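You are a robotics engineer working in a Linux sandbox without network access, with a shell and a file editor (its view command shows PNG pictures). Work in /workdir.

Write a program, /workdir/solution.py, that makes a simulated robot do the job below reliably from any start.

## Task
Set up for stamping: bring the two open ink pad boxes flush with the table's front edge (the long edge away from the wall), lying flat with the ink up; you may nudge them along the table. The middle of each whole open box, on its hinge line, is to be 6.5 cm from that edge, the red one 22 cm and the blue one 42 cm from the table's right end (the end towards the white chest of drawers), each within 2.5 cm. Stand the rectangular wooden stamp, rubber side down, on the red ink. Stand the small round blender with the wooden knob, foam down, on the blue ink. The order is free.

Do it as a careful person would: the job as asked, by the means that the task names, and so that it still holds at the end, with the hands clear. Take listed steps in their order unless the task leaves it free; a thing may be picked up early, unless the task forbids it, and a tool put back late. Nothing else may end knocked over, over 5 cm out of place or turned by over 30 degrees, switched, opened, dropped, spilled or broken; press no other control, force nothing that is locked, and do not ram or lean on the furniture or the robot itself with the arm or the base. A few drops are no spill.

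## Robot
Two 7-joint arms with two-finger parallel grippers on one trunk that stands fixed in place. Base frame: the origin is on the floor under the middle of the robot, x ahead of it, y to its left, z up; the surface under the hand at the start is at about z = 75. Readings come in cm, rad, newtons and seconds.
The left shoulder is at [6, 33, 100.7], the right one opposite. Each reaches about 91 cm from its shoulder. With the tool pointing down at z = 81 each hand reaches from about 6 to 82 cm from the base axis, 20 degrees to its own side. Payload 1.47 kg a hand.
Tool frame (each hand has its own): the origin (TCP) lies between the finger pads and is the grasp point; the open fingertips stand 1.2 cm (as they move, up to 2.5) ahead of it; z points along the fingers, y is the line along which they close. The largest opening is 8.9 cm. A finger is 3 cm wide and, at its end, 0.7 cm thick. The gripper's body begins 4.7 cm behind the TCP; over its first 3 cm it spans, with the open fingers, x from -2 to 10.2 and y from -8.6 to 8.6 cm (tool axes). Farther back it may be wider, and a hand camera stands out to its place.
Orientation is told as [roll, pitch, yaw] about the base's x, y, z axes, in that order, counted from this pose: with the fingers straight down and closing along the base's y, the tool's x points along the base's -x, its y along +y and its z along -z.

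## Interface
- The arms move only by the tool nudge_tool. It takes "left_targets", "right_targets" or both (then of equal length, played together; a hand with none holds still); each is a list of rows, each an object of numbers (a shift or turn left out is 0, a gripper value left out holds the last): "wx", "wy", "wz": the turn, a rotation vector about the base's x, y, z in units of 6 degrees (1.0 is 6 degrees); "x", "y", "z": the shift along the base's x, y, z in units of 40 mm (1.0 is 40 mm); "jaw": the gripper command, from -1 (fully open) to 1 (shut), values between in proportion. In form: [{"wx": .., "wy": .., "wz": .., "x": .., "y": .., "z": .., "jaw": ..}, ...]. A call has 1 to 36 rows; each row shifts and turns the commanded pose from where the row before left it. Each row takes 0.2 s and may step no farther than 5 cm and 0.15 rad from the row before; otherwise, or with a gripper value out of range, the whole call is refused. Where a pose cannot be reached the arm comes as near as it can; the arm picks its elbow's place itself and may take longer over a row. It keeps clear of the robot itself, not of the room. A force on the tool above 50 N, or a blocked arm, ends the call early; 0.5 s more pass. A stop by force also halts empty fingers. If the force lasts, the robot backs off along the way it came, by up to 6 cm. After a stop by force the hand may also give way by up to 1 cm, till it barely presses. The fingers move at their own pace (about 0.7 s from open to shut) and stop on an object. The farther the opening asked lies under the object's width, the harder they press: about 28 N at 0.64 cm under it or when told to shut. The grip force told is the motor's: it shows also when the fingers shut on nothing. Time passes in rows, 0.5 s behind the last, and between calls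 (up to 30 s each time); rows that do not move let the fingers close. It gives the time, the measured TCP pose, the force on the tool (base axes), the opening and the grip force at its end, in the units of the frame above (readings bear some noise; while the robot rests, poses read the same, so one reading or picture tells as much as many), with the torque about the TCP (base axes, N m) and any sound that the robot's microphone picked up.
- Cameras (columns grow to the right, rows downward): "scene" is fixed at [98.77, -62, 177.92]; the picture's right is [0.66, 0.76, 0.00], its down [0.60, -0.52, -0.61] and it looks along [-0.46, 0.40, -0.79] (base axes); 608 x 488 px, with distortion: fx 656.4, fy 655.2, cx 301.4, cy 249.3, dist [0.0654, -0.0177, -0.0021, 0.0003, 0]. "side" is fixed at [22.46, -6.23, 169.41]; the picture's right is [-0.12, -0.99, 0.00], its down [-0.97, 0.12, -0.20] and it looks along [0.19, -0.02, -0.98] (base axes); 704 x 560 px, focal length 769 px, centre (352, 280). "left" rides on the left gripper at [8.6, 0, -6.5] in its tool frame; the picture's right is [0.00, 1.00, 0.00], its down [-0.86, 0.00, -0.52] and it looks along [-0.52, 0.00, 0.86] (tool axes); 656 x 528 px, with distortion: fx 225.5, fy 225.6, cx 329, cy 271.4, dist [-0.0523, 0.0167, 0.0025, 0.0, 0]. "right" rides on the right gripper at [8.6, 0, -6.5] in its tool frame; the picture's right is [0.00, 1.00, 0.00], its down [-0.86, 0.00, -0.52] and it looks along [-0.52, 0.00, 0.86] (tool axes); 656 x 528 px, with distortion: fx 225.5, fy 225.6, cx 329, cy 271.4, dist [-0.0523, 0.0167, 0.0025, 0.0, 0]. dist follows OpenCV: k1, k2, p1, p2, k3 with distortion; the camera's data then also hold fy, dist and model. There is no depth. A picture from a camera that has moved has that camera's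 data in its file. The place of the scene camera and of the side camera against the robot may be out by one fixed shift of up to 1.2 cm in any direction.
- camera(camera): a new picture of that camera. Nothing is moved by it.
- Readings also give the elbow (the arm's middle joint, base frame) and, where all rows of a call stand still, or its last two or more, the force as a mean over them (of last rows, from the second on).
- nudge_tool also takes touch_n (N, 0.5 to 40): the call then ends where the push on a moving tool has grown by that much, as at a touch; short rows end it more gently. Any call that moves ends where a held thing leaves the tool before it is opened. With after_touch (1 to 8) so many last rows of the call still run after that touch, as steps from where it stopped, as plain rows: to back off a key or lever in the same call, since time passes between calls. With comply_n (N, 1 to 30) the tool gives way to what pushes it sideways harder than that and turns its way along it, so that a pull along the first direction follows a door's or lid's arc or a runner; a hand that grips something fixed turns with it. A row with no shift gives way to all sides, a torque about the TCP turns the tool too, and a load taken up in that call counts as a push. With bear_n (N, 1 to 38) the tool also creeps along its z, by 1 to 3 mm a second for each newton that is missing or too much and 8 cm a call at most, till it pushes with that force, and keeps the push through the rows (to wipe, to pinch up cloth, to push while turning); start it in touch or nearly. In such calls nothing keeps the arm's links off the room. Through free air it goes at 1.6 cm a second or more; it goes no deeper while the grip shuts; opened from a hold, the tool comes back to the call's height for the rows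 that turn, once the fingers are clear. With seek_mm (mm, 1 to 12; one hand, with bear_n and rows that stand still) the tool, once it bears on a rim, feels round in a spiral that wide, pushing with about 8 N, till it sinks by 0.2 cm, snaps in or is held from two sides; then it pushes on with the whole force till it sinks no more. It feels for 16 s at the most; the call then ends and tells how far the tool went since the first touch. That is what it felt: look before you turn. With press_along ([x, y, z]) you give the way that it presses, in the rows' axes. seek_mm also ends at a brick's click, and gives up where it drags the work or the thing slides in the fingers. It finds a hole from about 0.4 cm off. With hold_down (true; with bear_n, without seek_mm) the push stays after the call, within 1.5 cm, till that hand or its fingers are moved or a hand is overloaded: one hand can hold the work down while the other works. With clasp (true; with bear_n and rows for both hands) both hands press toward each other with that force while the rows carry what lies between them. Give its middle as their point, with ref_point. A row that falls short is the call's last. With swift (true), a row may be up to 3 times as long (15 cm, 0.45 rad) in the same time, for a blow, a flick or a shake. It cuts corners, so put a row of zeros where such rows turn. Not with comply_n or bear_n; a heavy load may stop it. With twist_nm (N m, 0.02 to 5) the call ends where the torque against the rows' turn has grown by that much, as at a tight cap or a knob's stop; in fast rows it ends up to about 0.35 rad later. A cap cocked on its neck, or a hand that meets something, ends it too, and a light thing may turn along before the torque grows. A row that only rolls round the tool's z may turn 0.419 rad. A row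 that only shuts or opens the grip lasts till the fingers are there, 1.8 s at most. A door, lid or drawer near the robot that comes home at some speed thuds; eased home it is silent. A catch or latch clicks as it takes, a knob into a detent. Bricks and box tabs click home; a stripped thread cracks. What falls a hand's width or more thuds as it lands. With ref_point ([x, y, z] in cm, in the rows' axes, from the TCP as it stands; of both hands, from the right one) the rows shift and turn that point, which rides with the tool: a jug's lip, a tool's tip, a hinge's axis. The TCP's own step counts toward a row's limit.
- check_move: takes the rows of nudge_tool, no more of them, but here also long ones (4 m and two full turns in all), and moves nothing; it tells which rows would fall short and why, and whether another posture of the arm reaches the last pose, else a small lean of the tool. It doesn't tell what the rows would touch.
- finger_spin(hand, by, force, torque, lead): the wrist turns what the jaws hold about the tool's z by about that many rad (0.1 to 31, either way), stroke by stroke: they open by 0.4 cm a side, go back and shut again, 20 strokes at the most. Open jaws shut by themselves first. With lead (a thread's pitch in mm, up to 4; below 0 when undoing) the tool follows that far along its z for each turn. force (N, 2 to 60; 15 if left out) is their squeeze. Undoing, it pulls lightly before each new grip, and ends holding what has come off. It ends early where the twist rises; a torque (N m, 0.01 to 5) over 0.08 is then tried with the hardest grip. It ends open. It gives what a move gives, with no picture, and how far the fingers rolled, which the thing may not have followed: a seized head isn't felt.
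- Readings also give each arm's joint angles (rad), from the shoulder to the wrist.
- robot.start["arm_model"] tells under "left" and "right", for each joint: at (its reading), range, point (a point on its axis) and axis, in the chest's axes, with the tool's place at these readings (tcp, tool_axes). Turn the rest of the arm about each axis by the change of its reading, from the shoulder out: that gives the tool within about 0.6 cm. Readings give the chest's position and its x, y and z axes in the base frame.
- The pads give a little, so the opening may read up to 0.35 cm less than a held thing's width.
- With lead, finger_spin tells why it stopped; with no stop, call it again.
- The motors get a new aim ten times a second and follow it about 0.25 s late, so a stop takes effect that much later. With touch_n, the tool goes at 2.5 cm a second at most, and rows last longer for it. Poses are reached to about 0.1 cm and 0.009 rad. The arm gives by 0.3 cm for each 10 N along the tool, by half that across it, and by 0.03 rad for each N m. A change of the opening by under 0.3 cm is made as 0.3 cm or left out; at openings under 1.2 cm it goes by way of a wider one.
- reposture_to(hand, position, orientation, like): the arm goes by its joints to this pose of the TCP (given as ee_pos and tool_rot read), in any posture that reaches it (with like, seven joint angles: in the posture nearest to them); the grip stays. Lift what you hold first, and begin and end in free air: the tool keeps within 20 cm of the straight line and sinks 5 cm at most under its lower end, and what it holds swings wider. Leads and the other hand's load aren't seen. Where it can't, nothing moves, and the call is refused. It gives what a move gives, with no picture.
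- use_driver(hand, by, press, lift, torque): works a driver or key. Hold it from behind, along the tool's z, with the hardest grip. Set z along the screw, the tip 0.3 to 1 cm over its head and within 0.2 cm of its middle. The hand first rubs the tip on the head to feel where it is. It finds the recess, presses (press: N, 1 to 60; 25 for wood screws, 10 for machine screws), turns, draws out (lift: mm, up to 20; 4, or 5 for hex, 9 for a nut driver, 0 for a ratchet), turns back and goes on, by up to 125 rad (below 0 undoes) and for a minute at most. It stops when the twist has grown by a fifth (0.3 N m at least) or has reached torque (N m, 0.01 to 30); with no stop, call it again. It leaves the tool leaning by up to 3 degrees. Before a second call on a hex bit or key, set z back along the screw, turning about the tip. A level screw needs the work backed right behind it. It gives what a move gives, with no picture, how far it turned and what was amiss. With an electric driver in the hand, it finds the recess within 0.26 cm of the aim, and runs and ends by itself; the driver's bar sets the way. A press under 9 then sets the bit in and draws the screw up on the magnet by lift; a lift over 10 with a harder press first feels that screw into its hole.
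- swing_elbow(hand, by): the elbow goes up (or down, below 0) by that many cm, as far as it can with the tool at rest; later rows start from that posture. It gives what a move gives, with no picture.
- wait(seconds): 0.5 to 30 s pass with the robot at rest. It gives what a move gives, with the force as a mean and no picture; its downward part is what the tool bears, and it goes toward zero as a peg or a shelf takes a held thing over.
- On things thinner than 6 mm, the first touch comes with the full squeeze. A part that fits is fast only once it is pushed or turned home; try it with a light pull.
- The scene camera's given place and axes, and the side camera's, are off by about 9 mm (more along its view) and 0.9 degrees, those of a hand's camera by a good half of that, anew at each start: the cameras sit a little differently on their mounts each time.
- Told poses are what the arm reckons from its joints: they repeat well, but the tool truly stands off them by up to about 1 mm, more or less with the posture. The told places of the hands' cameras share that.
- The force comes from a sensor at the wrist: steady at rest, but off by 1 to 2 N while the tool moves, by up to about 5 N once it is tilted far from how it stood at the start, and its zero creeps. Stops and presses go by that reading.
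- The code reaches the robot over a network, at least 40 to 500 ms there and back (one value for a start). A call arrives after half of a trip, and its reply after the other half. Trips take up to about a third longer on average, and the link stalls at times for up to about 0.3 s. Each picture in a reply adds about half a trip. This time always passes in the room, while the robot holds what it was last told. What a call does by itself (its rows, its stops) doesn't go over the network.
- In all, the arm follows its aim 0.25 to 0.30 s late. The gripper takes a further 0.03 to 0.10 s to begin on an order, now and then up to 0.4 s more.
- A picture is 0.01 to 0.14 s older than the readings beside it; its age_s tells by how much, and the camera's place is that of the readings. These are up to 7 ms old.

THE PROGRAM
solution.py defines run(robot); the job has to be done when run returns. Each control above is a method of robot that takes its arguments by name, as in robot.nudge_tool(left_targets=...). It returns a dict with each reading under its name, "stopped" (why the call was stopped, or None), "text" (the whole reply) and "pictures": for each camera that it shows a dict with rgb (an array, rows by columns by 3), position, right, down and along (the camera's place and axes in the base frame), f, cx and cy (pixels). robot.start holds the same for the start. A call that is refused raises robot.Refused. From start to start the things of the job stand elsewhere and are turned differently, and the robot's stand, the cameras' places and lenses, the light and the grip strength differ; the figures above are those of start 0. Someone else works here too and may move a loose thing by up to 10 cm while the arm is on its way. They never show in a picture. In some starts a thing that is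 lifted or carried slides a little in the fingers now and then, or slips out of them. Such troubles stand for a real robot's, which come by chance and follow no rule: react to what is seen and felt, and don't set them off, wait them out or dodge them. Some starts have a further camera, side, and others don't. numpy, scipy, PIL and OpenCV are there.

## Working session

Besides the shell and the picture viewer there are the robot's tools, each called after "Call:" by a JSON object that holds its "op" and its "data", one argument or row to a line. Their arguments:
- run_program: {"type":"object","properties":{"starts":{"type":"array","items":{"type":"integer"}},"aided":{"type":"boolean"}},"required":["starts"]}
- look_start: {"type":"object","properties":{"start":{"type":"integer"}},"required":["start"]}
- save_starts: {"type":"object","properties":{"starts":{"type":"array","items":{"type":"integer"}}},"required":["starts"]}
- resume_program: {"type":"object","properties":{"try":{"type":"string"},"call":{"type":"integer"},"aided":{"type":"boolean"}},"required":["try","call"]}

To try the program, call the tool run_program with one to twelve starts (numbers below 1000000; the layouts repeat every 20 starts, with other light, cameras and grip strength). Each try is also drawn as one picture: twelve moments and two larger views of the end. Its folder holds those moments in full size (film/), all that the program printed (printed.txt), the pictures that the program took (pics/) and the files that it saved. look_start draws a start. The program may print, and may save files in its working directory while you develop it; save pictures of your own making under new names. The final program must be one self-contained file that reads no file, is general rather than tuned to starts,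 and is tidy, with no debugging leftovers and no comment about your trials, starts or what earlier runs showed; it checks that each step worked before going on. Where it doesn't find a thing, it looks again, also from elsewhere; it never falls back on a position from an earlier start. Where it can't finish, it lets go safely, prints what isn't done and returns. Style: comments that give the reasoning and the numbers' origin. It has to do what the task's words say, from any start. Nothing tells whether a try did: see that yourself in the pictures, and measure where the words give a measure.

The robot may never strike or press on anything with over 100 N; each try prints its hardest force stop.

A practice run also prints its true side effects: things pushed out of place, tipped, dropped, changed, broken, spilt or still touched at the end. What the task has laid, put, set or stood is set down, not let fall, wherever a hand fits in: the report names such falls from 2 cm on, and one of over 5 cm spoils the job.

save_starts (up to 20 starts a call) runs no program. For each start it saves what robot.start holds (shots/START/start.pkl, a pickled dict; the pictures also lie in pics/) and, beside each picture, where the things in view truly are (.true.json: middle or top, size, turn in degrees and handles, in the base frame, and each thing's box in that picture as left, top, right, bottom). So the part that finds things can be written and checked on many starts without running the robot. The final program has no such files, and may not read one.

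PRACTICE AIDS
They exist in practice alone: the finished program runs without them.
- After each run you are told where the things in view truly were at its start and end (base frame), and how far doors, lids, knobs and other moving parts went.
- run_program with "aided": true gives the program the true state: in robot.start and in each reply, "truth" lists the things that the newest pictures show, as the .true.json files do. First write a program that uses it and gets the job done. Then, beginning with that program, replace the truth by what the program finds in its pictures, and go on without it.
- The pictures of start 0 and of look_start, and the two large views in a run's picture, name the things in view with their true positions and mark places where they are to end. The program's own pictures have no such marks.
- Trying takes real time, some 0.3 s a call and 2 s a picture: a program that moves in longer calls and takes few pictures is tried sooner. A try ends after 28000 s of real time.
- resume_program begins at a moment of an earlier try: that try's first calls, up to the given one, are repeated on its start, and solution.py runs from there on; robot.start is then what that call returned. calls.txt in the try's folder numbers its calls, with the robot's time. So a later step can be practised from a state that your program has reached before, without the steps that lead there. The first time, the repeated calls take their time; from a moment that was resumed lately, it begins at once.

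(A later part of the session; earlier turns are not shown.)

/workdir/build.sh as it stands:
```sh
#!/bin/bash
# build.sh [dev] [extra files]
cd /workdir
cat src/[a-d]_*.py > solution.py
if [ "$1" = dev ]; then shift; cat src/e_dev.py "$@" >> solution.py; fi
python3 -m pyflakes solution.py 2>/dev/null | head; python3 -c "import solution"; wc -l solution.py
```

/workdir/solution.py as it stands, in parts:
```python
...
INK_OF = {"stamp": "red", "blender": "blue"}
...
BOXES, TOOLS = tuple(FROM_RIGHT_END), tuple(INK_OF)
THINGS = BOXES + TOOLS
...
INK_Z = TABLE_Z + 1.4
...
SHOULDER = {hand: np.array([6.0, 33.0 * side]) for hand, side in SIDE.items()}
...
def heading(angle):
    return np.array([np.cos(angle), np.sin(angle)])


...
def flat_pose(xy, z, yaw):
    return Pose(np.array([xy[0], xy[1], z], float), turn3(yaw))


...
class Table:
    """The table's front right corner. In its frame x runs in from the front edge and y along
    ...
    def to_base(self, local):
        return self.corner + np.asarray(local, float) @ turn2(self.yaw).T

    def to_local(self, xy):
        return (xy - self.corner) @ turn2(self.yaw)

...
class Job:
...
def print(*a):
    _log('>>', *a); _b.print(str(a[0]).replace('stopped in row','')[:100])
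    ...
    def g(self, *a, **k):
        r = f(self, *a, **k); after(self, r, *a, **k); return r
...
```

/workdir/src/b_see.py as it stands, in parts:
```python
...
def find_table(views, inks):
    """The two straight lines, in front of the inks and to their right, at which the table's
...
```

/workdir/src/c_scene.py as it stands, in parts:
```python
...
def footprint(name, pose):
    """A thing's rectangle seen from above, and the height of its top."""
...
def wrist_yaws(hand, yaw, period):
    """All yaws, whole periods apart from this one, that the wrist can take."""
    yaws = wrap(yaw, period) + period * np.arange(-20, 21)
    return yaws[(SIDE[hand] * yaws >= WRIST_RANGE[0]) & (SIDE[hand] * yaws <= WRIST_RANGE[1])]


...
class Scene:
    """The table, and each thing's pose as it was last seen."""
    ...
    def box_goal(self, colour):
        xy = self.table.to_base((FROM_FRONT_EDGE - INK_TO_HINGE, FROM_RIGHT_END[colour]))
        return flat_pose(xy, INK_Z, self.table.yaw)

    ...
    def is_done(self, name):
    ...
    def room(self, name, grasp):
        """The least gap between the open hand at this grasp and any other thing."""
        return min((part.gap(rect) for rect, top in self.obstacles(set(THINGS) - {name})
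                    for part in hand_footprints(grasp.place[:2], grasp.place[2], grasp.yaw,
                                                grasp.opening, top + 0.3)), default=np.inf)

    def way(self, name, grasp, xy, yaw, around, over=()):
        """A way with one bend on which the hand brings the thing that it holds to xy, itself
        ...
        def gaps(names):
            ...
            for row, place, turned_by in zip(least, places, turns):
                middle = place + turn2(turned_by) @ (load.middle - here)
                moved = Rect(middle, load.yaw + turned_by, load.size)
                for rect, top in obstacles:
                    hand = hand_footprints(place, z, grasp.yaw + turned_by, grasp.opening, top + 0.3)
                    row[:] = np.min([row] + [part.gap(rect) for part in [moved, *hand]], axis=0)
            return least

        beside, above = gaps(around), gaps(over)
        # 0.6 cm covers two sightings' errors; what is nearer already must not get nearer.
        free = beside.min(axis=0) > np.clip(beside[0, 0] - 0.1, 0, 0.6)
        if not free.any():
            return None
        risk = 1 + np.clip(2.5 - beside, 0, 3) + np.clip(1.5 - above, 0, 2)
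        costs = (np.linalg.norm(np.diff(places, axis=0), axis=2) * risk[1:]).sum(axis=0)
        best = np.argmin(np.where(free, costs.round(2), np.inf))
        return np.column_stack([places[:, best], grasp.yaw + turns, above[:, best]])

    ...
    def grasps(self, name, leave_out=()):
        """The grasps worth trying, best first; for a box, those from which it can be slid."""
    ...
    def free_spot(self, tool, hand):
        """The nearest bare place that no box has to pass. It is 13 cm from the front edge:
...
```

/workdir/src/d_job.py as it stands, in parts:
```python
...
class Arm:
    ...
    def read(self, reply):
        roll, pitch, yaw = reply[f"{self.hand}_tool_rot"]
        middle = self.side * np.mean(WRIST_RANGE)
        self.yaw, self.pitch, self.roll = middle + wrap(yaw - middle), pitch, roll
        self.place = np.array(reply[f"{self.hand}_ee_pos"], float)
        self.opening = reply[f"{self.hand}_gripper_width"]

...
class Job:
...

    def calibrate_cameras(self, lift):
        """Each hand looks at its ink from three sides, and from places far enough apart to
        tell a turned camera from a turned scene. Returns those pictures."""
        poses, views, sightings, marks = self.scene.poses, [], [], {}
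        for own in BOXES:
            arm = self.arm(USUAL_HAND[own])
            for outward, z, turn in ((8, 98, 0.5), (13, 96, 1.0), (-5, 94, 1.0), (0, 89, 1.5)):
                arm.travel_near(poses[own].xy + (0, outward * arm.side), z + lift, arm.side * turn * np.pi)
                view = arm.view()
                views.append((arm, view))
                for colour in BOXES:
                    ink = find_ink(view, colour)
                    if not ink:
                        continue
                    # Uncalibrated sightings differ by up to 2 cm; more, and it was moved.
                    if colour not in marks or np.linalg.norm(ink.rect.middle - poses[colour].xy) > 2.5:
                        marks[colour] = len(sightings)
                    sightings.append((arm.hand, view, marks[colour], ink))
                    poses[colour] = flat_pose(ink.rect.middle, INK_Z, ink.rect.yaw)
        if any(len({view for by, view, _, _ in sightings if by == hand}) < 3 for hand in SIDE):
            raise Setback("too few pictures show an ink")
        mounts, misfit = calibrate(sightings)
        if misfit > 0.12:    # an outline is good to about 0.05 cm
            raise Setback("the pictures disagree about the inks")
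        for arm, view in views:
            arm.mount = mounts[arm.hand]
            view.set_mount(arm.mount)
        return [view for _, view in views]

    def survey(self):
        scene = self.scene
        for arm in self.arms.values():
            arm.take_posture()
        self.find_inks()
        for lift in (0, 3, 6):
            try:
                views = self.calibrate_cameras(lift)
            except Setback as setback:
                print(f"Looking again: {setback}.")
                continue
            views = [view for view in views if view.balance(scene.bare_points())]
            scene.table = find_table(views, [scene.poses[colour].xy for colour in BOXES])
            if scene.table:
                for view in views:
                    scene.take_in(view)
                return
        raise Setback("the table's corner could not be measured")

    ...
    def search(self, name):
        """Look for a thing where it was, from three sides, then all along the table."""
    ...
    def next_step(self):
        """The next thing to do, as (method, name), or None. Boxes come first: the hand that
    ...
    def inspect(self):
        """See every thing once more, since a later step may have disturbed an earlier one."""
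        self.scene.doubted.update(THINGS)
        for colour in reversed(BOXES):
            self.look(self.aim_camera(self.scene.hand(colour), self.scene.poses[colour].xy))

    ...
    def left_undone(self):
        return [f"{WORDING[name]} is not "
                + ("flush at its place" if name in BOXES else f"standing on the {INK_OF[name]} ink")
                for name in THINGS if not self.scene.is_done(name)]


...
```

Call:
{"op": "run_program", "data": {
  "starts": [304,324,344,330,305]
}}

```text
start 304: the program ran to its end; ended at 292 s after 185 calls; force stops 0; side effects: none; picture: runs/024_start304/film.png
truly, at the start (base frame, cm): ink pad middle [67.8, -0.9, 75.8], turned -90.0 degrees; right end of the table top [60.0, -10.0, 75.0], turned -90.0 degrees; ink pad middle [65.4, -19.9, 75.8], turned -90.0 degrees; wooden block stamp middle [60.7, -31.9, 76.2], turned 17.0 degrees; ink red top [61.8, -19.9, 76.4], turned -90.0 degrees; foam ink blender middle [55.3, 13.8, 78.0], turned 177.0 degrees; ink blue top [64.2, -0.9, 76.4], turned -90.0 degrees; white gift tag middle [81.0, -23.5, 75.0], turned -90.0 degrees; cream gift tag middle [81.0, -14.5, 75.0], turned -90.0 degrees
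truly, at the end (base frame, cm): ink pad middle [54.2, -1.2, 75.8], turned -90.0 degrees; right end of the table top [60.0, -10.0, 75.0], turned -90.0 degrees; ink pad middle [54.2, -21.1, 75.8], turned -90.0 degrees; wooden block stamp middle [50.7, -21.0, 77.6], turned 90.0 degrees; ink red top [50.6, -21.1, 76.4], turned -90.0 degrees; foam ink blender middle [50.6, -1.1, 79.4], turned 177.0 degrees; ink blue top [50.6, -1.2, 76.4], turned -90.0 degrees; tea-stained ribbon middle [74.9, 45.0, 75.1], its own corners [[74.5, 82.4, 75.2], [74.5, 7.8, 75.0], [75.8, 7.8, 75.2], [75.8, 82.3, 75.3]], 100% lying open
Trying again: the stamp has slid in the fingers.
Trying again: the stamp has moved.
Done.

start 324: the program ran to its end; ended at 262 s after 137 calls; force stops 0; side effects: none; picture: runs/024_start324/film.png
truly, at the start (base frame, cm): ink pad middle [67.8, -0.9, 75.8], turned -90.0 degrees; right end of the table top [60.0, -10.0, 75.0], turned -90.0 degrees; ink pad middle [65.4, -19.9, 75.8], turned -90.0 degrees; wooden block stamp middle [60.7, -31.9, 76.2], turned 17.0 degrees; ink red top [61.8, -19.9, 76.4], turned -90.0 degrees; foam ink blender middle [55.3, 13.8, 78.0], turned 177.0 degrees; ink blue top [64.2, -0.9, 76.4], turned -90.0 degrees
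truly, at the end (base frame, cm): ink pad middle [53.9, -0.9, 75.8], turned -90.0 degrees; right end of the table top [60.0, -10.0, 75.0], turned -90.0 degrees; ink pad middle [54.0, -21.1, 75.8], turned -90.0 degrees; wooden block stamp middle [50.4, -20.9, 77.6], turned 90.0 degrees; ink red top [50.4, -21.1, 76.4], turned -90.0 degrees; foam ink blender middle [50.4, -0.9, 79.4], turned 178.0 degrees; ink blue top [50.3, -0.9, 76.4], turned -90.0 degrees; tea-stained ribbon middle [74.9, 45.0, 75.1], its own corners [[74.5, 82.4, 75.2], [74.5, 7.8, 75.0], [75.8, 7.8, 75.2], [75.8, 82.3, 75.3]], 100% lying open
Done.

start 344: the program ran to its end; ended at 248 s after 140 calls; force stops 0; side effects: none; picture: runs/024_start344/film.png
truly, at the start (base frame, cm): ink pad middle [67.8, -0.9, 75.8], turned -90.0 degrees; right end of the table top [60.0, -10.0, 75.0], turned -90.0 degrees; ink pad middle [65.4, -19.9, 75.8], turned -90.0 degrees; wooden block stamp middle [60.7, -31.9, 76.2], turned 17.0 degrees; ink red top [61.8, -19.9, 76.4], turned -90.0 degrees; foam ink blender middle [55.3, 13.8, 78.0], turned 177.0 degrees; ink blue top [64.2, -0.9, 76.4], turned -90.0 degrees; white gift tag middle [81.0, -23.5, 75.0], turned -90.0 degrees; cream gift tag middle [81.0, -14.5, 75.0], turned -90.0 degrees
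truly, at the end (base frame, cm): ink pad middle [53.9, -1.2, 75.8], turned -91.0 degrees; right end of the table top [60.0, -10.0, 75.0], turned -90.0 degrees; ink pad middle [53.7, -21.1, 75.8], turned -90.0 degrees; wooden block stamp middle [50.2, -21.0, 77.6], turned 89.0 degrees; ink red top [50.1, -21.1, 76.4], turned -90.0 degrees; foam ink blender middle [50.2, -1.2, 79.4], turned 177.0 degrees; ink blue top [50.3, -1.2, 76.4], turned -91.0 degrees; tea-stained ribbon middle [74.9, 45.0, 75.1], its own corners [[74.5, 82.4, 75.2], [74.5, 7.8, 75.0], [75.8, 7.8, 75.2], [75.8, 82.3, 75.3]], 100% lying open
Done.

start 330: the program ran to its end; ended at 305 s after 179 calls; force stops 0; side effects: none; picture: runs/024_start330/film.png
truly, at the start (base frame, cm): ink pad middle [63.4, 14.6, 75.8], turned -90.0 degrees; right end of the table top [60.0, -5.0, 75.0], turned -90.0 degrees; ink pad middle [64.7, -14.0, 75.8], turned -90.0 degrees; wooden block stamp middle [66.8, -29.3, 76.2], turned -166.0 degrees; ink red top [61.1, -14.0, 76.4], turned -90.0 degrees; foam ink blender middle [49.3, 24.8, 78.0], turned -32.0 degrees; ink blue top [59.8, 14.6, 76.4], turned -90.0 degrees
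truly, at the end (base frame, cm): ink pad middle [54.0, 4.2, 75.8], turned -90.0 degrees; right end of the table top [60.0, -5.0, 75.0], turned -90.0 degrees; ink pad middle [54.2, -15.8, 75.8], turned -90.0 degrees; wooden block stamp middle [50.6, -15.7, 77.6], turned -90.0 degrees; ink red top [50.6, -15.8, 76.4], turned -90.0 degrees; foam ink blender middle [50.3, 4.2, 79.4], turned -32.0 degrees; ink blue top [50.4, 4.2, 76.4], turned -90.0 degrees; tea-stained ribbon middle [74.9, 50.0, 75.1], its own corners [[74.5, 87.4, 75.2], [74.5, 12.8, 75.0], [75.8, 12.8, 75.2], [75.8, 87.3, 75.3]], 100% lying open
Trying again: the stamp has slid in the fingers.
Done.

start 305: the program ran to its end; ended at 222 s after 140 calls; force stops 0; side effects: none; picture: runs/024_start305/film.png
truly, at the start (base frame, cm): ink pad middle [59.7, 7.9, 75.8], turned -90.0 degrees; right end of the table top [55.0, -5.0, 75.0], turned -90.0 degrees; ink pad middle [60.2, -12.5, 75.8], turned -90.0 degrees; wooden block stamp middle [55.0, -27.3, 76.2], turned 89.0 degrees; ink red top [56.6, -12.5, 76.4], turned -90.0 degrees; foam ink blender middle [54.5, 17.3, 78.0], turned -159.0 degrees; ink blue top [56.1, 7.9, 76.4], turned -90.0 degrees
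truly, at the end (base frame, cm): ink pad middle [49.1, 3.6, 75.8], turned -91.0 degrees; right end of the table top [55.0, -5.0, 75.0], turned -90.0 degrees; ink pad middle [49.2, -16.2, 75.8], turned -90.0 degrees; wooden block stamp middle [45.5, -15.9, 77.6], turned 90.0 degrees; ink red top [45.6, -16.2, 76.4], turned -90.0 degrees; foam ink blender middle [45.5, 3.5, 79.4], turned -160.0 degrees; ink blue top [45.5, 3.6, 76.4], turned -91.0 degrees; tea-stained ribbon middle [69.9, 50.0, 75.1], its own corners [[69.5, 87.4, 75.2], [69.5, 12.8, 75.0], [70.8, 12.8, 75.2], [70.8, 87.3, 75.3]], 100% lying open; punched card dot middle [70.0, -29.0, 75.0], turned 110.0 degrees; punched card dot middle [71.2, -31.2, 75.0], turned -10.0 degrees; punched card dot middle [73.8, -33.4, 75.0], turned 70.0 degrees; punched card dot middle [72.5, -27.5, 75.0], turned -90.0 degrees
Done.
```

```bash
cd /workdir; grep -v '^  view\|posture\|   ->' runs/023_start311/dbg.txt | cut -c1-130 | awk '/stand_on_ink.*blender/{p=1} p'
```

```text
STEP ('stand_on_ink', 'blender')
  grip 1.55 -> 2.36 [46.02 14.52 79.72] 1.57
  stop left [43.32  9.16 82.04] 1.36 stopped in row 5 (left hand): the held thing left the tool; the commanded p
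>> Trying again: the left hand was stopped, as the held thing left the tool.
STEP ('search', 'blender')
  examine blender [44.26 16.32] True (array([44.04, 15.93, 76.27]), 101)
STEP ('put_aside', 'blender')
  grip 1.55 -> 2.36 [44.71 17.74 77.56] 4.38
  carried 64 [49.94 13.05 78.26] 3.14
  stop left [49.86 12.96 80.19] 2.36 stopped in row 22 (left hand): the force on the tool changed by as much as 
STEP ('search', 'blender')
  examine blender [51.14 12.98] True (array([51.25, 13.09, 78.05]), 0)
STEP ('stand_on_ink', 'blender')
  grip 1.55 -> 2.36 [51.26 13.1  79.76] 1.57
  carried 86 [40.4  -0.85 78.15] 1.56
  stop left [40.41 -0.88 81.18] 2.36 stopped in row 24 (left hand): the force on the tool changed by as much as 
STEP None
STEP None
>> Done.
```

```bash
cd /workdir; python3 - <<'E'
p='dev/t19.py'; s=open(p).read()
s=s.replace("src=inspect.getsource(S.find_table)","src=re.search(r'def find_table.*?\\n\\n\\n',open('/workdir/src/b_see.py').read(),re.S)[0]")
open(p,'w').write(s)
E
cd /tmp; python3 /workdir/dev/t19.py
```

```text
skip 023_start304
64 front end misfit ex ey ex ey refused
[ 0.48  0.34  0.03 -0.27 -0.46 -0.17 -0.46  0.  ]
[ 0.62  0.5   0.04 -0.05 -0.09 -0.01 -0.09  0.  ]
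[0.69 0.66 0.08 0.24 0.19 0.12 0.19 0.  ]
```

```bash
cd /workdir; python3 - <<'E'
def sub(p, pairs):
    s=open(p).read()
    for a,b in pairs:
        assert s.count(a)==1,(p,a,s.count(a))
        s=s.replace(a,b)
    open(p,'w').write(s)
sub('src/c_scene.py',[
('''        beside, above = gaps(around), gaps(over)
        # 0.6 cm covers two sightings' errors; what is nearer already must not get nearer.
        free = beside.min(axis=0) > np.clip(beside[0, 0] - 0.1, 0, 0.6)
        if not free.any():
            return None
        risk = 1 + np.clip(2.5 - beside, 0, 3) + np.clip(1.5 - above, 0, 2)
''','''        beside, above, free = gaps(()), gaps(over), True
        for other in around:
            # 0.6 cm covers two sightings' errors; what is nearer already must not get nearer.
            # A box may be drawn away from one that it touches, but a tool could be tipped.
            gap = gaps([other])
            free &= gap.min(axis=0) > np.clip(gap[0, 0] - 0.1, -0.5 * (other in BOXES), 0.6)
            beside = np.minimum(beside, gap)
        if not np.any(free):
            return None
        risk = 1 + np.clip(2.5 - beside, 0, 3) + np.clip(1.5 - above, 0, 2)
'''),
])
sub('src/d_job.py',[
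('def calibrate_cameras(self, lift):','def calibrate_cameras(self, lift, allowed):'),
('''        if misfit > 0.12:    # an outline is good to about 0.05 cm
''','''        if misfit > allowed:
'''),
('''        for lift in (0, 3, 6):
            try:
                views = self.calibrate_cameras(lift)
''','''        # An outline is good to about 0.05 cm. Far more misfit means that a box was moved
        # between two pictures; if it stays, it is rather the camera's blur.
        for lift, allowed in ((0, 0.12), (3, 0.18), (6, 0.25)):
            try:
                views = self.calibrate_cameras(lift, allowed)
'''),
])
E
./build.sh dev
cat > dev/t20.py <<'E'
# offline: the step logic on extreme random layouts, geometry only
import sys; sys.path.insert(0,'/workdir')
import numpy as np, solution as S
from solution import *
S._log=lambda *a:None; from builtins import print
S.bare_map=lambda v,p:(np.zeros(p.shape[:2]),)*2
rng=np.random.default_rng(int(sys.argv[1])); U=rng.uniform
def ok(sc,n):
    r=footprint(n,sc.poses[n])[0]; l=sc.table.to_local(sc.poses[n].xy)
    inside=(3.3<l[0]<18 and l[1]>6) if n in BOXES else (1.7<l[0]<25 and l[1]>3)
    return inside and all(r.gap(footprint(m,p)[0])>-0.1 for m,p in sc.poses.items() if m!=n)
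def shove(sc,n):
    old=sc.poses[n]
    for _ in range(30):
        sc.poses[n]=flat_pose(old.xy+U(2,10)*heading(U(0,7)),INK_Z if n in BOXES else 75,old.yaw+rng.normal(0,.01))
        if ok(sc,n): return
    sc.poses[n]=old
bad=0; far=[]; rooms=[]; steps=[]
for i in range(int(sys.argv[2])):
    job=Job.__new__(Job); job.tries=Counter(); sc=job.scene=Scene(); sc.doubted=set()
    sc.table=T=Table(np.array([rng.choice([37,42,47]),rng.choice([-43,-38,-33])],float),0.)
    while True:
        sc.poses={'red':flat_pose(T.to_base((U(10,18),U(17,30))),INK_Z,0),'blue':flat_pose(T.to_base((U(12,18),U(35,53))),INK_Z,0),
          'stamp':flat_pose(T.to_base((U(8,22),U(3,20))),75,U(-3,3)),'blender':flat_pose(T.to_base((U(1.7,25),U(50,64))),75,0)}
        if all(ok(sc,n) for n in THINGS): break
    log=[]; left=3
    for k in range(40):
        st=job.next_step()
        if not st: break
        m,n=st[0].__name__,st[1]; job.tries[n]+=1; log.append(m[:3]+' '+n)
        if left and rng.random()<.4 and not any(sc.is_done(t) for t in TOOLS if INK_OF[t]==n): left-=1; shove(sc,n); log[-1]+='*'; continue
        hand=sc.hand(n); g=sc.grasps(n)[0]; far.append(np.linalg.norm(g.place[:2]-SHOULDER[hand])); rooms.append(sc.room(n,g))
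        if m=='slide_box': end=sc.box_goal(n)
        else:
            xy=sc.poses[INK_OF[n]].xy if m=='stand_on_ink' else sc.free_spot(n,hand)
            yaw=g.yaw if m!='stand_on_ink' else min(wrist_yaws(hand,np.pi/2,np.pi),key=lambda y:abs(y-g.yaw))
            if sc.way(n,g,xy,yaw,set(TOOLS)-{n},BOXES) is None: log[-1]+='!'; continue
            end=flat_pose(xy,INK_Z if m=='stand_on_ink' else 75,sc.poses[n].yaw+yaw-g.yaw)
        far.append(np.linalg.norm(end.xy-SHOULDER[hand])); sc.poses[n]=end
    steps.append(len(log))
    if job.left_undone(): bad+=1; print(i,T.corner,log[:9],len(log),{n:T.to_local(p.xy).round(1).tolist() for n,p in sc.poses.items()})
print('bad',bad,'far',np.sort(far)[-3:],'room',np.sort(rooms)[:4],'steps',np.mean(steps),max(steps))
E
cd /tmp; (for s in 1 2; do timeout 560 python3 /workdir/dev/t20.py $s 250 > t20_$s.txt 2>&1 & done; wait); cut -c1-330 t20_?.txt | tail -20
```

```text
1692 solution.py
bad 0 far [67.31 68.11 68.44] room [0.18 0.45 0.48 0.49] steps 6.048 9
bad 0 far [68.3  68.33 69.21] room [0.44 0.45 0.5  0.54] steps 6.036 8
```

Call:
{"op": "run_program", "data": {
  "starts": [412,413,414,415,416,417,418,419,404,410,434,438]
}}

```text
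start 412: the program ran to its end; ended at 239 s after 155 calls; force stops 0; side effects: none; picture: runs/025_start412/film.png
truly, at the start (base frame, cm): ink pad middle [62.6, -1.0, 75.8], turned -90.0 degrees; right end of the table top [55.0, -5.0, 75.0], turned -90.0 degrees; ink pad middle [57.6, -19.2, 75.8], turned -90.0 degrees; wooden block stamp middle [61.4, -33.2, 76.2], turned 108.0 degrees; ink red top [54.0, -19.2, 76.4], turned -90.0 degrees; foam ink blender middle [54.5, 20.6, 78.0], turned 118.0 degrees; ink blue top [59.0, -1.0, 76.4], turned -90.0 degrees
truly, at the end (base frame, cm): ink pad middle [49.2, 3.9, 75.8], turned -90.0 degrees; right end of the table top [55.0, -5.0, 75.0], turned -90.0 degrees; ink pad middle [49.1, -16.2, 75.8], turned -90.0 degrees; wooden block stamp middle [45.7, -16.1, 77.6], turned 90.0 degrees; ink red top [45.5, -16.2, 76.4], turned -90.0 degrees; foam ink blender middle [45.7, 3.9, 79.4], turned 118.0 degrees; ink blue top [45.6, 3.9, 76.4], turned -90.0 degrees; tea-stained ribbon middle [69.9, 50.0, 75.1], its own corners [[69.5, 87.4, 75.2], [69.5, 12.8, 75.0], [70.8, 12.8, 75.2], [70.8, 87.3, 75.3]], 100% lying open; punched card dot middle [70.0, -29.0, 75.0], turned 110.0 degrees; punched card dot middle [71.2, -31.2, 75.0], turned -10.0 degrees; punched card dot middle [72.5, -27.5, 75.0], turned -90.0 degrees
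Done.

start 413: the program ran to its end; ended at 268 s after 163 calls; force stops 0; side effects: none; picture: runs/025_start413/film.png
truly, at the start (base frame, cm): ink pad middle [59.8, 10.3, 75.8], turned -90.0 degrees; right end of the table top [55.0, 0.0, 75.0], turned -90.0 degrees; ink pad middle [62.2, -11.0, 75.8], turned -90.0 degrees; wooden block stamp middle [55.2, -22.7, 76.2], turned -126.0 degrees; ink red top [58.6, -11.0, 76.4], turned -90.0 degrees; foam ink blender middle [51.7, 23.0, 78.0], turned -9.0 degrees; ink blue top [56.2, 10.3, 76.4], turned -90.0 degrees; bone folder middle [79.0, 12.5, 75.3], turned -6.0 degrees; white gift tag middle [76.0, -13.5, 75.0], turned -90.0 degrees; kraft gift tag middle [76.0, 4.5, 75.0], turned -90.0 degrees
truly, at the end (base frame, cm): ink pad middle [49.2, 8.7, 75.8], turned -90.0 degrees; right end of the table top [55.0, 0.0, 75.0], turned -90.0 degrees; ink pad middle [49.1, -11.0, 75.8], turned -90.0 degrees; wooden block stamp middle [45.5, -10.8, 77.6], turned -90.0 degrees; ink red top [45.5, -11.0, 76.4], turned -90.0 degrees; foam ink blender middle [45.6, 8.7, 79.4], turned -9.0 degrees; ink blue top [45.6, 8.7, 76.4], turned -90.0 degrees; tea-stained ribbon middle [69.9, 55.0, 75.1], its own corners [[69.5, 92.4, 75.2], [69.5, 17.8, 75.0], [70.8, 17.8, 75.2], [70.8, 92.3, 75.3]], 100% lying open; punched card dot middle [71.2, -26.2, 75.0], turned -10.0 degrees; punched card dot middle [70.0, -24.0, 75.0], turned 110.0 degrees
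Trying again: the blender has slid in the fingers.
Done.

start 414: the program ran to its end; ended at 260 s after 148 calls; force stops 0; side effects: none; picture: runs/025_start414/film.png
truly, at the start (base frame, cm): ink pad middle [60.7, 2.4, 75.8], turned -90.0 degrees; right end of the table top [55.0, -5.0, 75.0], turned -90.0 degrees; ink pad middle [61.4, -10.6, 75.8], turned -90.0 degrees; wooden block stamp middle [61.0, -20.6, 76.2], turned -24.0 degrees; ink red top [57.8, -10.6, 76.4], turned -90.0 degrees; foam ink blender middle [54.5, 24.3, 78.0], turned -61.0 degrees; ink blue top [57.1, 2.4, 76.4], turned -90.0 degrees; white gift tag middle [76.0, -18.5, 75.0], turned -90.0 degrees; cream gift tag middle [76.0, -9.5, 75.0], turned -90.0 degrees; kraft gift tag middle [76.0, -0.5, 75.0], turned -90.0 degrees
truly, at the end (base frame, cm): ink pad middle [49.0, 3.8, 75.8], turned -90.0 degrees; right end of the table top [55.0, -5.0, 75.0], turned -90.0 degrees; ink pad middle [49.1, -16.1, 75.8], turned -90.0 degrees; wooden block stamp middle [45.6, -16.4, 77.6], turned -90.0 degrees; ink red top [45.5, -16.1, 76.4], turned -90.0 degrees; foam ink blender middle [45.2, 3.8, 79.4], turned -61.0 degrees; ink blue top [45.4, 3.8, 76.4], turned -90.0 degrees; tea-stained ribbon middle [69.9, 50.0, 75.1], its own corners [[69.5, 87.4, 75.2], [69.5, 12.8, 75.0], [70.8, 12.8, 75.2], [70.8, 87.3, 75.3]], 100% lying open; punched card dot middle [70.0, -29.0, 75.0], turned 110.0 degrees; punched card dot middle [71.2, -31.2, 75.0], turned -10.0 degrees; punched card dot middle [73.8, -33.4, 75.0], turned 70.0 degrees; punched card dot middle [72.5, -27.5, 75.0], turned -90.0 degrees
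Done.

start 415: the program ran to its end; ended at 231 s after 137 calls; force stops 0; side effects: none; picture: runs/025_start415/film.png
truly, at the start (base frame, cm): ink pad middle [55.6, 4.3, 75.8], turned -90.0 degrees; right end of the table top [50.0, -5.0, 75.0], turned -90.0 degrees; ink pad middle [53.4, -10.3, 75.8], turned -90.0 degrees; wooden block stamp middle [50.2, -28.9, 76.2], turned 147.0 degrees; ink red top [49.8, -10.3, 76.4], turned -90.0 degrees; foam ink blender middle [42.6, 17.6, 78.0], turned -105.0 degrees; ink blue top [52.0, 4.3, 76.4], turned -90.0 degrees; punched card dot middle [66.2, -31.2, 75.0], turned -10.0 degrees; punched card dot middle [67.5, -27.5, 75.0], turned -90.0 degrees; punched card dot middle [69.8, -30.0, 75.0], turned -50.0 degrees; punched card dot middle [68.8, -33.4, 75.0], turned 70.0 degrees; white gift tag middle [71.0, -18.5, 75.0], turned -90.0 degrees; cream gift tag middle [71.0, -9.5, 75.0], turned -90.0 degrees
truly, at the end (base frame, cm): ink pad middle [44.0, 3.8, 75.8], turned -90.0 degrees; right end of the table top [50.0, -5.0, 75.0], turned -90.0 degrees; ink pad middle [43.9, -16.1, 75.8], turned -90.0 degrees; wooden block stamp middle [40.3, -15.9, 77.6], turned 90.0 degrees; ink red top [40.3, -16.1, 76.4], turned -90.0 degrees; foam ink blender middle [40.4, 3.9, 79.4], turned -104.0 degrees; ink blue top [40.4, 3.8, 76.4], turned -90.0 degrees; tea-stained ribbon middle [64.9, 50.0, 75.1], its own corners [[64.5, 87.4, 75.2], [64.5, 12.8, 75.0], [65.8, 12.8, 75.2], [65.8, 87.3, 75.3]], 100% lying open; punched card dot middle [65.0, -29.0, 75.0], turned 110.0 degrees; punched card dot middle [66.2, -31.2, 75.0], turned -10.0 degrees; punched card dot middle [68.8, -33.4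, 75.0], turned 70.0 degrees; punched card dot middle [67.5, -27.5, 75.0], turned -90.0 degrees; punched card dot middle [69.8, -30.0, 75.0], turned -50.0 degrees; punched card dot middle [70.4, -25.8, 75.0], turned 30.0 degrees
Done.

start 416: the program ran to its end; ended at 227 s after 143 calls; force stops 0; side effects: none; picture: runs/025_start416/film.png
truly, at the start (base frame, cm): ink pad middle [53.5, -0.1, 75.8], turned -90.0 degrees; right end of the table top [50.0, -10.0, 75.0], turned -90.0 degrees; ink pad middle [54.0, -16.3, 75.8], turned -90.0 degrees; wooden block stamp middle [49.0, -35.0, 76.2], turned -37.0 degrees; ink red top [50.4, -16.3, 76.4], turned -90.0 degrees; foam ink blender middle [42.2, 19.2, 78.0], turned 38.0 degrees; ink blue top [49.9, -0.1, 76.4], turned -90.0 degrees
truly, at the end (base frame, cm): ink pad middle [44.2, -1.1, 75.8], turned -90.0 degrees; right end of the table top [50.0, -10.0, 75.0], turned -90.0 degrees; ink pad middle [44.1, -21.0, 75.8], turned -90.0 degrees; wooden block stamp middle [40.6, -20.8, 77.6], turned -90.0 degrees; ink red top [40.5, -21.0, 76.4], turned -90.0 degrees; foam ink blender middle [40.5, -0.9, 79.4], turned 38.0 degrees; ink blue top [40.6, -1.1, 76.4], turned -90.0 degrees; tea-stained ribbon middle [64.9, 45.0, 75.1], its own corners [[64.5, 82.4, 75.2], [64.5, 7.8, 75.0], [65.8, 7.8, 75.2], [65.8, 82.3, 75.3]], 100% lying open; punched card dot middle [65.0, -34.0, 75.0], turned 110.0 degrees; punched card dot middle [67.5, -32.5, 75.0], turned -90.0 degrees; punched card dot middle [70.4, -30.8, 75.0], turned 30.0 degrees
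Done.

start 417: the program ran to its end; ended at 236 s after 161 calls; force stops 0; side effects: none; picture: runs/025_start417/film.png
truly, at the start (base frame, cm): ink pad middle [55.6, 4.6, 75.8], turned -90.0 degrees; right end of the table top [50.0, -5.0, 75.0], turned -90.0 degrees; ink pad middle [52.5, -14.2, 75.8], turned -90.0 degrees; wooden block stamp middle [52.9, -31.3, 76.2], turned 140.0 degrees; ink red top [48.9, -14.2, 76.4], turned -90.0 degrees; foam ink blender middle [61.3, 23.8, 78.0], turned -91.0 degrees; ink blue top [52.0, 4.6, 76.4], turned -90.0 degrees; kraft gift tag middle [71.0, -0.5, 75.0], turned -90.0 degrees; bone folder middle [74.0, 7.5, 75.3], turned -6.0 degrees; cream gift tag middle [71.0, -9.5, 75.0], turned -90.0 degrees; white gift tag middle [71.0, -18.5, 75.0], turned -90.0 degrees; punched card dot middle [68.8, -33.4, 75.0], turned 70.0 degrees
truly, at the end (base frame, cm): ink pad middle [44.2, 3.8, 75.8], turned -90.0 degrees; right end of the table top [50.0, -5.0, 75.0], turned -90.0 degrees; ink pad middle [44.2, -16.2, 75.8], turned -91.0 degrees; wooden block stamp middle [40.7, -16.1, 77.6], turned 89.0 degrees; ink red top [40.6, -16.2, 76.4], turned -91.0 degrees; foam ink blender middle [40.5, 3.9, 79.4], turned -95.0 degrees; ink blue top [40.6, 3.8, 76.4], turned -90.0 degrees; tea-stained ribbon middle [64.9, 50.0, 75.1], its own corners [[64.5, 87.4, 75.2], [64.5, 12.8, 75.0], [65.8, 12.8, 75.2], [65.8, 87.3, 75.3]], 100% lying open; punched card dot middle [65.0, -29.0, 75.0], turned 110.0 degrees; punched card dot middle [66.2, -31.2, 75.0], turned -10.0 degrees; punched card dot middle [68.8, -33.4, 75.0], turned 70.0 degrees; punched card dot middle [67.5, -27.5, 75.0], turned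 -90.0 degrees; punched card dot middle [69.8, -30.0, 75.0], turned -50.0 degrees; punched card dot middle [70.4, -25.8, 75.0], turned 30.0 degrees
Done.

start 418: the program ran to its end; ended at 277 s after 157 calls; force stops 0; side effects: none; picture: runs/025_start418/film.png
truly, at the start (base frame, cm): ink pad middle [60.9, 2.6, 75.8], turned -90.0 degrees; right end of the table top [55.0, -5.0, 75.0], turned -90.0 degrees; ink pad middle [59.0, -12.3, 75.8], turned -90.0 degrees; wooden block stamp middle [58.1, -29.9, 76.2], turned -125.0 degrees; ink red top [55.4, -12.3, 76.4], turned -90.0 degrees; foam ink blender middle [64.4, 22.9, 78.0], turned -157.0 degrees; ink blue top [57.3, 2.6, 76.4], turned -90.0 degrees
truly, at the end (base frame, cm): ink pad middle [49.1, 3.5, 75.8], turned -90.0 degrees; right end of the table top [55.0, -5.0, 75.0], turned -90.0 degrees; ink pad middle [49.1, -15.9, 75.8], turned -90.0 degrees; wooden block stamp middle [45.5, -15.5, 77.6], turned -90.0 degrees; ink red top [45.5, -15.8, 76.4], turned -90.0 degrees; foam ink blender middle [45.5, 3.6, 79.4], turned -156.0 degrees; ink blue top [45.5, 3.5, 76.4], turned -90.0 degrees; tea-stained ribbon middle [69.9, 50.0, 75.1], its own corners [[69.5, 87.4, 75.2], [69.5, 12.8, 75.0], [70.8, 12.8, 75.2], [70.8, 87.3, 75.3]], 100% lying open; punched card dot middle [70.0, -29.0, 75.0], turned 110.0 degrees; punched card dot middle [71.2, -31.2, 75.0], turned -10.0 degrees; punched card dot middle [73.8, -33.4, 75.0], turned 70.0 degrees; punched card dot middle [72.5, -27.5, 75.0], turned -90.0 degrees
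Done.

start 419: the program ran to its end; ended at 292 s after 178 calls; force stops 0; side effects: none; picture: runs/025_start419/film.png
truly, at the start (base frame, cm): ink pad middle [59.3, 11.9, 75.8], turned -90.0 degrees; right end of the table top [55.0, 0.0, 75.0], turned -90.0 degrees; ink pad middle [60.7, -9.6, 75.8], turned -90.0 degrees; wooden block stamp middle [61.8, -28.2, 76.2], turned -126.0 degrees; ink red top [57.1, -9.6, 76.4], turned -90.0 degrees; foam ink blender middle [58.1, 23.5, 78.0], turned -158.0 degrees; ink blue top [55.7, 11.9, 76.4], turned -90.0 degrees; kraft gift tag middle [76.0, 4.5, 75.0], turned -90.0 degrees; bone folder middle [79.0, 12.5, 75.3], turned -6.0 degrees
truly, at the end (base frame, cm): ink pad middle [49.1, 9.2, 75.8], turned -90.0 degrees; right end of the table top [55.0, 0.0, 75.0], turned -90.0 degrees; ink pad middle [49.2, -11.0, 75.8], turned -89.0 degrees; wooden block stamp middle [45.6, -11.1, 77.6], turned -90.0 degrees; ink red top [45.6, -11.0, 76.4], turned -89.0 degrees; foam ink blender middle [45.5, 9.3, 79.4], turned -163.0 degrees; ink blue top [45.5, 9.3, 76.4], turned -90.0 degrees; tea-stained ribbon middle [69.9, 55.0, 75.1], its own corners [[69.5, 92.4, 75.2], [69.5, 17.8, 75.0], [70.8, 17.8, 75.2], [70.8, 92.3, 75.3]], 100% lying open; punched card dot middle [71.2, -26.2, 75.0], turned -10.0 degrees; punched card dot middle [70.0, -24.0, 75.0], turned 110.0 degrees
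Trying again: the blender has moved.
Done.

start 404: the program ran to its end; ended at 284 s after 169 calls; force stops 0; side effects: none; picture: runs/025_start404/film.png
truly, at the start (base frame, cm): ink pad middle [67.8, -0.9, 75.8], turned -90.0 degrees; right end of the table top [60.0, -10.0, 75.0], turned -90.0 degrees; ink pad middle [65.4, -19.9, 75.8], turned -90.0 degrees; wooden block stamp middle [60.7, -31.9, 76.2], turned 17.0 degrees; ink red top [61.8, -19.9, 76.4], turned -90.0 degrees; foam ink blender middle [55.3, 13.8, 78.0], turned 177.0 degrees; ink blue top [64.2, -0.9, 76.4], turned -90.0 degrees; white gift tag middle [81.0, -23.5, 75.0], turned -90.0 degrees; cream gift tag middle [81.0, -14.5, 75.0], turned -90.0 degrees
truly, at the end (base frame, cm): ink pad middle [54.0, -0.9, 75.8], turned -90.0 degrees; right end of the table top [60.0, -10.0, 75.0], turned -90.0 degrees; ink pad middle [54.1, -21.1, 75.8], turned -90.0 degrees; wooden block stamp middle [50.4, -20.8, 77.6], turned 90.0 degrees; ink red top [50.5, -21.1, 76.4], turned -90.0 degrees; foam ink blender middle [50.4, -0.9, 79.4], turned 178.0 degrees; ink blue top [50.4, -0.9, 76.4], turned -90.0 degrees; tea-stained ribbon middle [74.9, 45.0, 75.1], its own corners [[74.5, 82.4, 75.2], [74.5, 7.8, 75.0], [75.8, 7.8, 75.2], [75.8, 82.3, 75.3]], 100% lying open; punched card dot middle [75.0, -34.0, 75.0], turned 110.0 degrees
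Done.

start 410: the program ran to its end; ended at 258 s after 155 calls; force stops 0; side effects: none; picture: runs/025_start410/film.png
truly, at the start (base frame, cm): ink pad middle [63.4, 14.6, 75.8], turned -90.0 degrees; right end of the table top [60.0, -5.0, 75.0], turned -90.0 degrees; ink pad middle [64.7, -14.0, 75.8], turned -90.0 degrees; wooden block stamp middle [66.8, -29.3, 76.2], turned -166.0 degrees; ink red top [61.1, -14.0, 76.4], turned -90.0 degrees; foam ink blender middle [49.3, 24.8, 78.0], turned -32.0 degrees; ink blue top [59.8, 14.6, 76.4], turned -90.0 degrees
truly, at the end (base frame, cm): ink pad middle [54.0, 3.4, 75.8], turned -90.0 degrees; right end of the table top [60.0, -5.0, 75.0], turned -90.0 degrees; ink pad middle [54.0, -16.0, 75.8], turned -90.0 degrees; wooden block stamp middle [50.4, -15.9, 77.6], turned -90.0 degrees; ink red top [50.4, -16.0, 76.4], turned -90.0 degrees; foam ink blender middle [50.4, 3.4, 79.4], turned -32.0 degrees; ink blue top [50.4, 3.4, 76.4], turned -90.0 degrees; tea-stained ribbon middle [74.9, 50.0, 75.1], its own corners [[74.5, 87.4, 75.2], [74.5, 12.8, 75.0], [75.8, 12.8, 75.2], [75.8, 87.3, 75.3]], 100% lying open
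Done.

start 434: the program ran to its end; ended at 292 s after 148 calls; force stops 0; side effects: none; picture: runs/025_start434/film.png
truly, at the start (base frame, cm): ink pad middle [60.7, 2.4, 75.8], turned -90.0 degrees; right end of the table top [55.0, -5.0, 75.0], turned -90.0 degrees; ink pad middle [61.4, -10.6, 75.8], turned -90.0 degrees; wooden block stamp middle [61.0, -20.6, 76.2], turned -24.0 degrees; ink red top [57.8, -10.6, 76.4], turned -90.0 degrees; foam ink blender middle [54.5, 24.3, 78.0], turned -61.0 degrees; ink blue top [57.1, 2.4, 76.4], turned -90.0 degrees
truly, at the end (base frame, cm): ink pad middle [49.1, 3.8, 75.8], turned -90.0 degrees; right end of the table top [55.0, -5.0, 75.0], turned -90.0 degrees; ink pad middle [49.1, -16.1, 75.8], turned -90.0 degrees; wooden block stamp middle [45.6, -16.1, 77.6], turned -90.0 degrees; ink red top [45.5, -16.1, 76.4], turned -90.0 degrees; foam ink blender middle [45.5, 3.7, 79.4], turned -61.0 degrees; ink blue top [45.5, 3.8, 76.4], turned -90.0 degrees; tea-stained ribbon middle [69.9, 50.0, 75.1], its own corners [[69.5, 87.4, 75.2], [69.5, 12.8, 75.0], [70.8, 12.8, 75.2], [70.8, 87.3, 75.3]], 100% lying open; punched card dot middle [70.0, -29.0, 75.0], turned 110.0 degrees; punched card dot middle [71.2, -31.2, 75.0], turned -10.0 degrees; punched card dot middle [73.8, -33.4, 75.0], turned 70.0 degrees; punched card dot middle [72.5, -27.5, 75.0], turned -90.0 degrees
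Done.

start 438: the program ran to its end; ended at 247 s after 165 calls; force stops 0; side effects: none; picture: runs/025_start438/film.png
truly, at the start (base frame, cm): ink pad middle [60.9, 2.6, 75.8], turned -90.0 degrees; right end of the table top [55.0, -5.0, 75.0], turned -90.0 degrees; ink pad middle [59.0, -12.3, 75.8], turned -90.0 degrees; wooden block stamp middle [58.1, -29.9, 76.2], turned -125.0 degrees; ink red top [55.4, -12.3, 76.4], turned -90.0 degrees; foam ink blender middle [64.4, 22.9, 78.0], turned -157.0 degrees; ink blue top [57.3, 2.6, 76.4], turned -90.0 degrees; white gift tag middle [76.0, -18.5, 75.0], turned -90.0 degrees; cream gift tag middle [76.0, -9.5, 75.0], turned -90.0 degrees; kraft gift tag middle [76.0, -0.5, 75.0], turned -90.0 degrees
truly, at the end (base frame, cm): ink pad middle [49.0, 3.7, 75.8], turned -90.0 degrees; right end of the table top [55.0, -5.0, 75.0], turned -90.0 degrees; ink pad middle [49.2, -16.2, 75.8], turned -90.0 degrees; wooden block stamp middle [45.7, -16.3, 77.6], turned -90.0 degrees; ink red top [45.6, -16.2, 76.4], turned -90.0 degrees; foam ink blender middle [45.5, 3.8, 79.4], turned -157.0 degrees; ink blue top [45.4, 3.7, 76.4], turned -90.0 degrees; tea-stained ribbon middle [69.9, 50.0, 75.1], its own corners [[69.5, 87.4, 75.2], [69.5, 12.8, 75.0], [70.8, 12.8, 75.2], [70.8, 87.3, 75.3]], 100% lying open; punched card dot middle [70.0, -29.0, 75.0], turned 110.0 degrees; punched card dot middle [71.2, -31.2, 75.0], turned -10.0 degrees; punched card dot middle [72.5, -27.5, 75.0], turned -90.0 degrees
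Trying again: the blue box is not where it was.
Done.
```

```bash
cd /workdir; ./build.sh; cp -r src src_bak_025; python3 - <<'E'
import re,ast
s=open('/workdir/solution.py').read()
print('long', [(i+1,len(l)) for i,l in enumerate(s.split('\n')) if len(l)>108])
print('blank3', [s[:m.start()].count('\n') for m in re.finditer(r'\n{4,}',s)])
t=ast.parse(s); names=set()
for n in ast.walk(t):
    if isinstance(n,(ast.FunctionDef,ast.ClassDef)): names.add(n.name)
for n in t.body:
    if isinstance(n,ast.Assign):
        for x in ast.walk(n.targets[0]):
            if isinstance(x,ast.Name): names.add(x.id)
print('once', [n for n in names if len(re.findall(r'\b'+n+r'\b',s))<2])
# unused locals / arguments
for f in ast.walk(t):
    if isinstance(f,ast.FunctionDef):
        st={x.id for x in ast.walk(f) if isinstance(x,ast.Name) and isinstance(x.ctx,ast.Store)}|{a.arg for a in f.args.args}
        ld={x.id for x in ast.walk(f) if isinstance(x,ast.Name) and isinstance(x.ctx,ast.Load)}
        if st-ld-{'_','self'}: print('unused',f.name,st-ld-{'_'})
print([l.strip() for l in s.split('\n') if re.search(r'open\(|truth|pickle|_log|imwrite|trial|debug|TODO|practice',l)])
E
grep -n 'print(' solution.py; sed -n 48,68p solution.py
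```

```text
1649 solution.py
long []
blank3 []
once ['run']
[]
743:def footprint(name, pose):
755:        return [footprint(name, pose)]
880:        boxes = [footprint(colour, self.poses[colour])[0] for colour in BOXES]
899:            if footprint(colour, box)[0].outside(xy_on_table) < 0.8:
992:        rect, _ = footprint(tool, self.poses[tool])
993:        return all(rect.gap(footprint(name, pose)[0]) > 0.3
1015:        load, _ = footprint(name, self.poses[name])
1077:            now, goal = (footprint(colour, pose)[0] for pose in (self.poses[colour], self.box_goal(colour)))
1349:                print(f"Looking again: {setback}.")
1393:                print(f"Looking from elsewhere: {setback}.")
1424:        hover = footprint(name, scene.poses[name])[1] + 3.5    # fingertips 1 to 2 cm above it
1625:                print(f"Trying again: {setback}.")
1641:        print(f"Giving up: {error}.")
1647:        print(f"A hand stays where it is: {setback}.")
1649:    print("Not done: " + "; ".join(undone) + "." if undone else "Done.")
UPRIGHT = 0.15                       # a tool that leans less than this stands

# ---- The robot (from its description) ----
SIDE = {"left": 1, "right": -1}
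SHOULDER = {hand: np.array([6.0, 33.0 * side]) for hand, side in SIDE.items()}
# Level distance from the shoulder that a downward hand reaches at any working height. The
# arm is straight at 71 cm down at the table, and at 68 cm at shoulder height.
REACH = 66.5
TOOL_DOWN = np.diag([-1.0, 1.0, -1.0])
FULL_OPENING = 8.9
BODY_BEHIND = 4.7                    # from the TCP to the gripper's body
SQUEEZE = 0.8                        # asked this far under a width, the grip is at full force
WRIST_RANGE = (0.45, 5.0)            # yaw toward the arm's own side, clear of its joint limits

# ---- Heights of the work ----
TRAVEL_Z = 90.0                      # the fingertips pass 5 cm over the tallest thing
LOOK_Z = 94.0                        # the hand camera shows some 25 cm all round
# A carried tool's underside. A blender that falls a few cm can topple and roll off the
# table, so it is kept low, and only at a box rises, far enough to allow for sliding.
CARRY_Z = TABLE_Z + 1.0
OVER_RIM_Z = RIM_Z + 1.5
```

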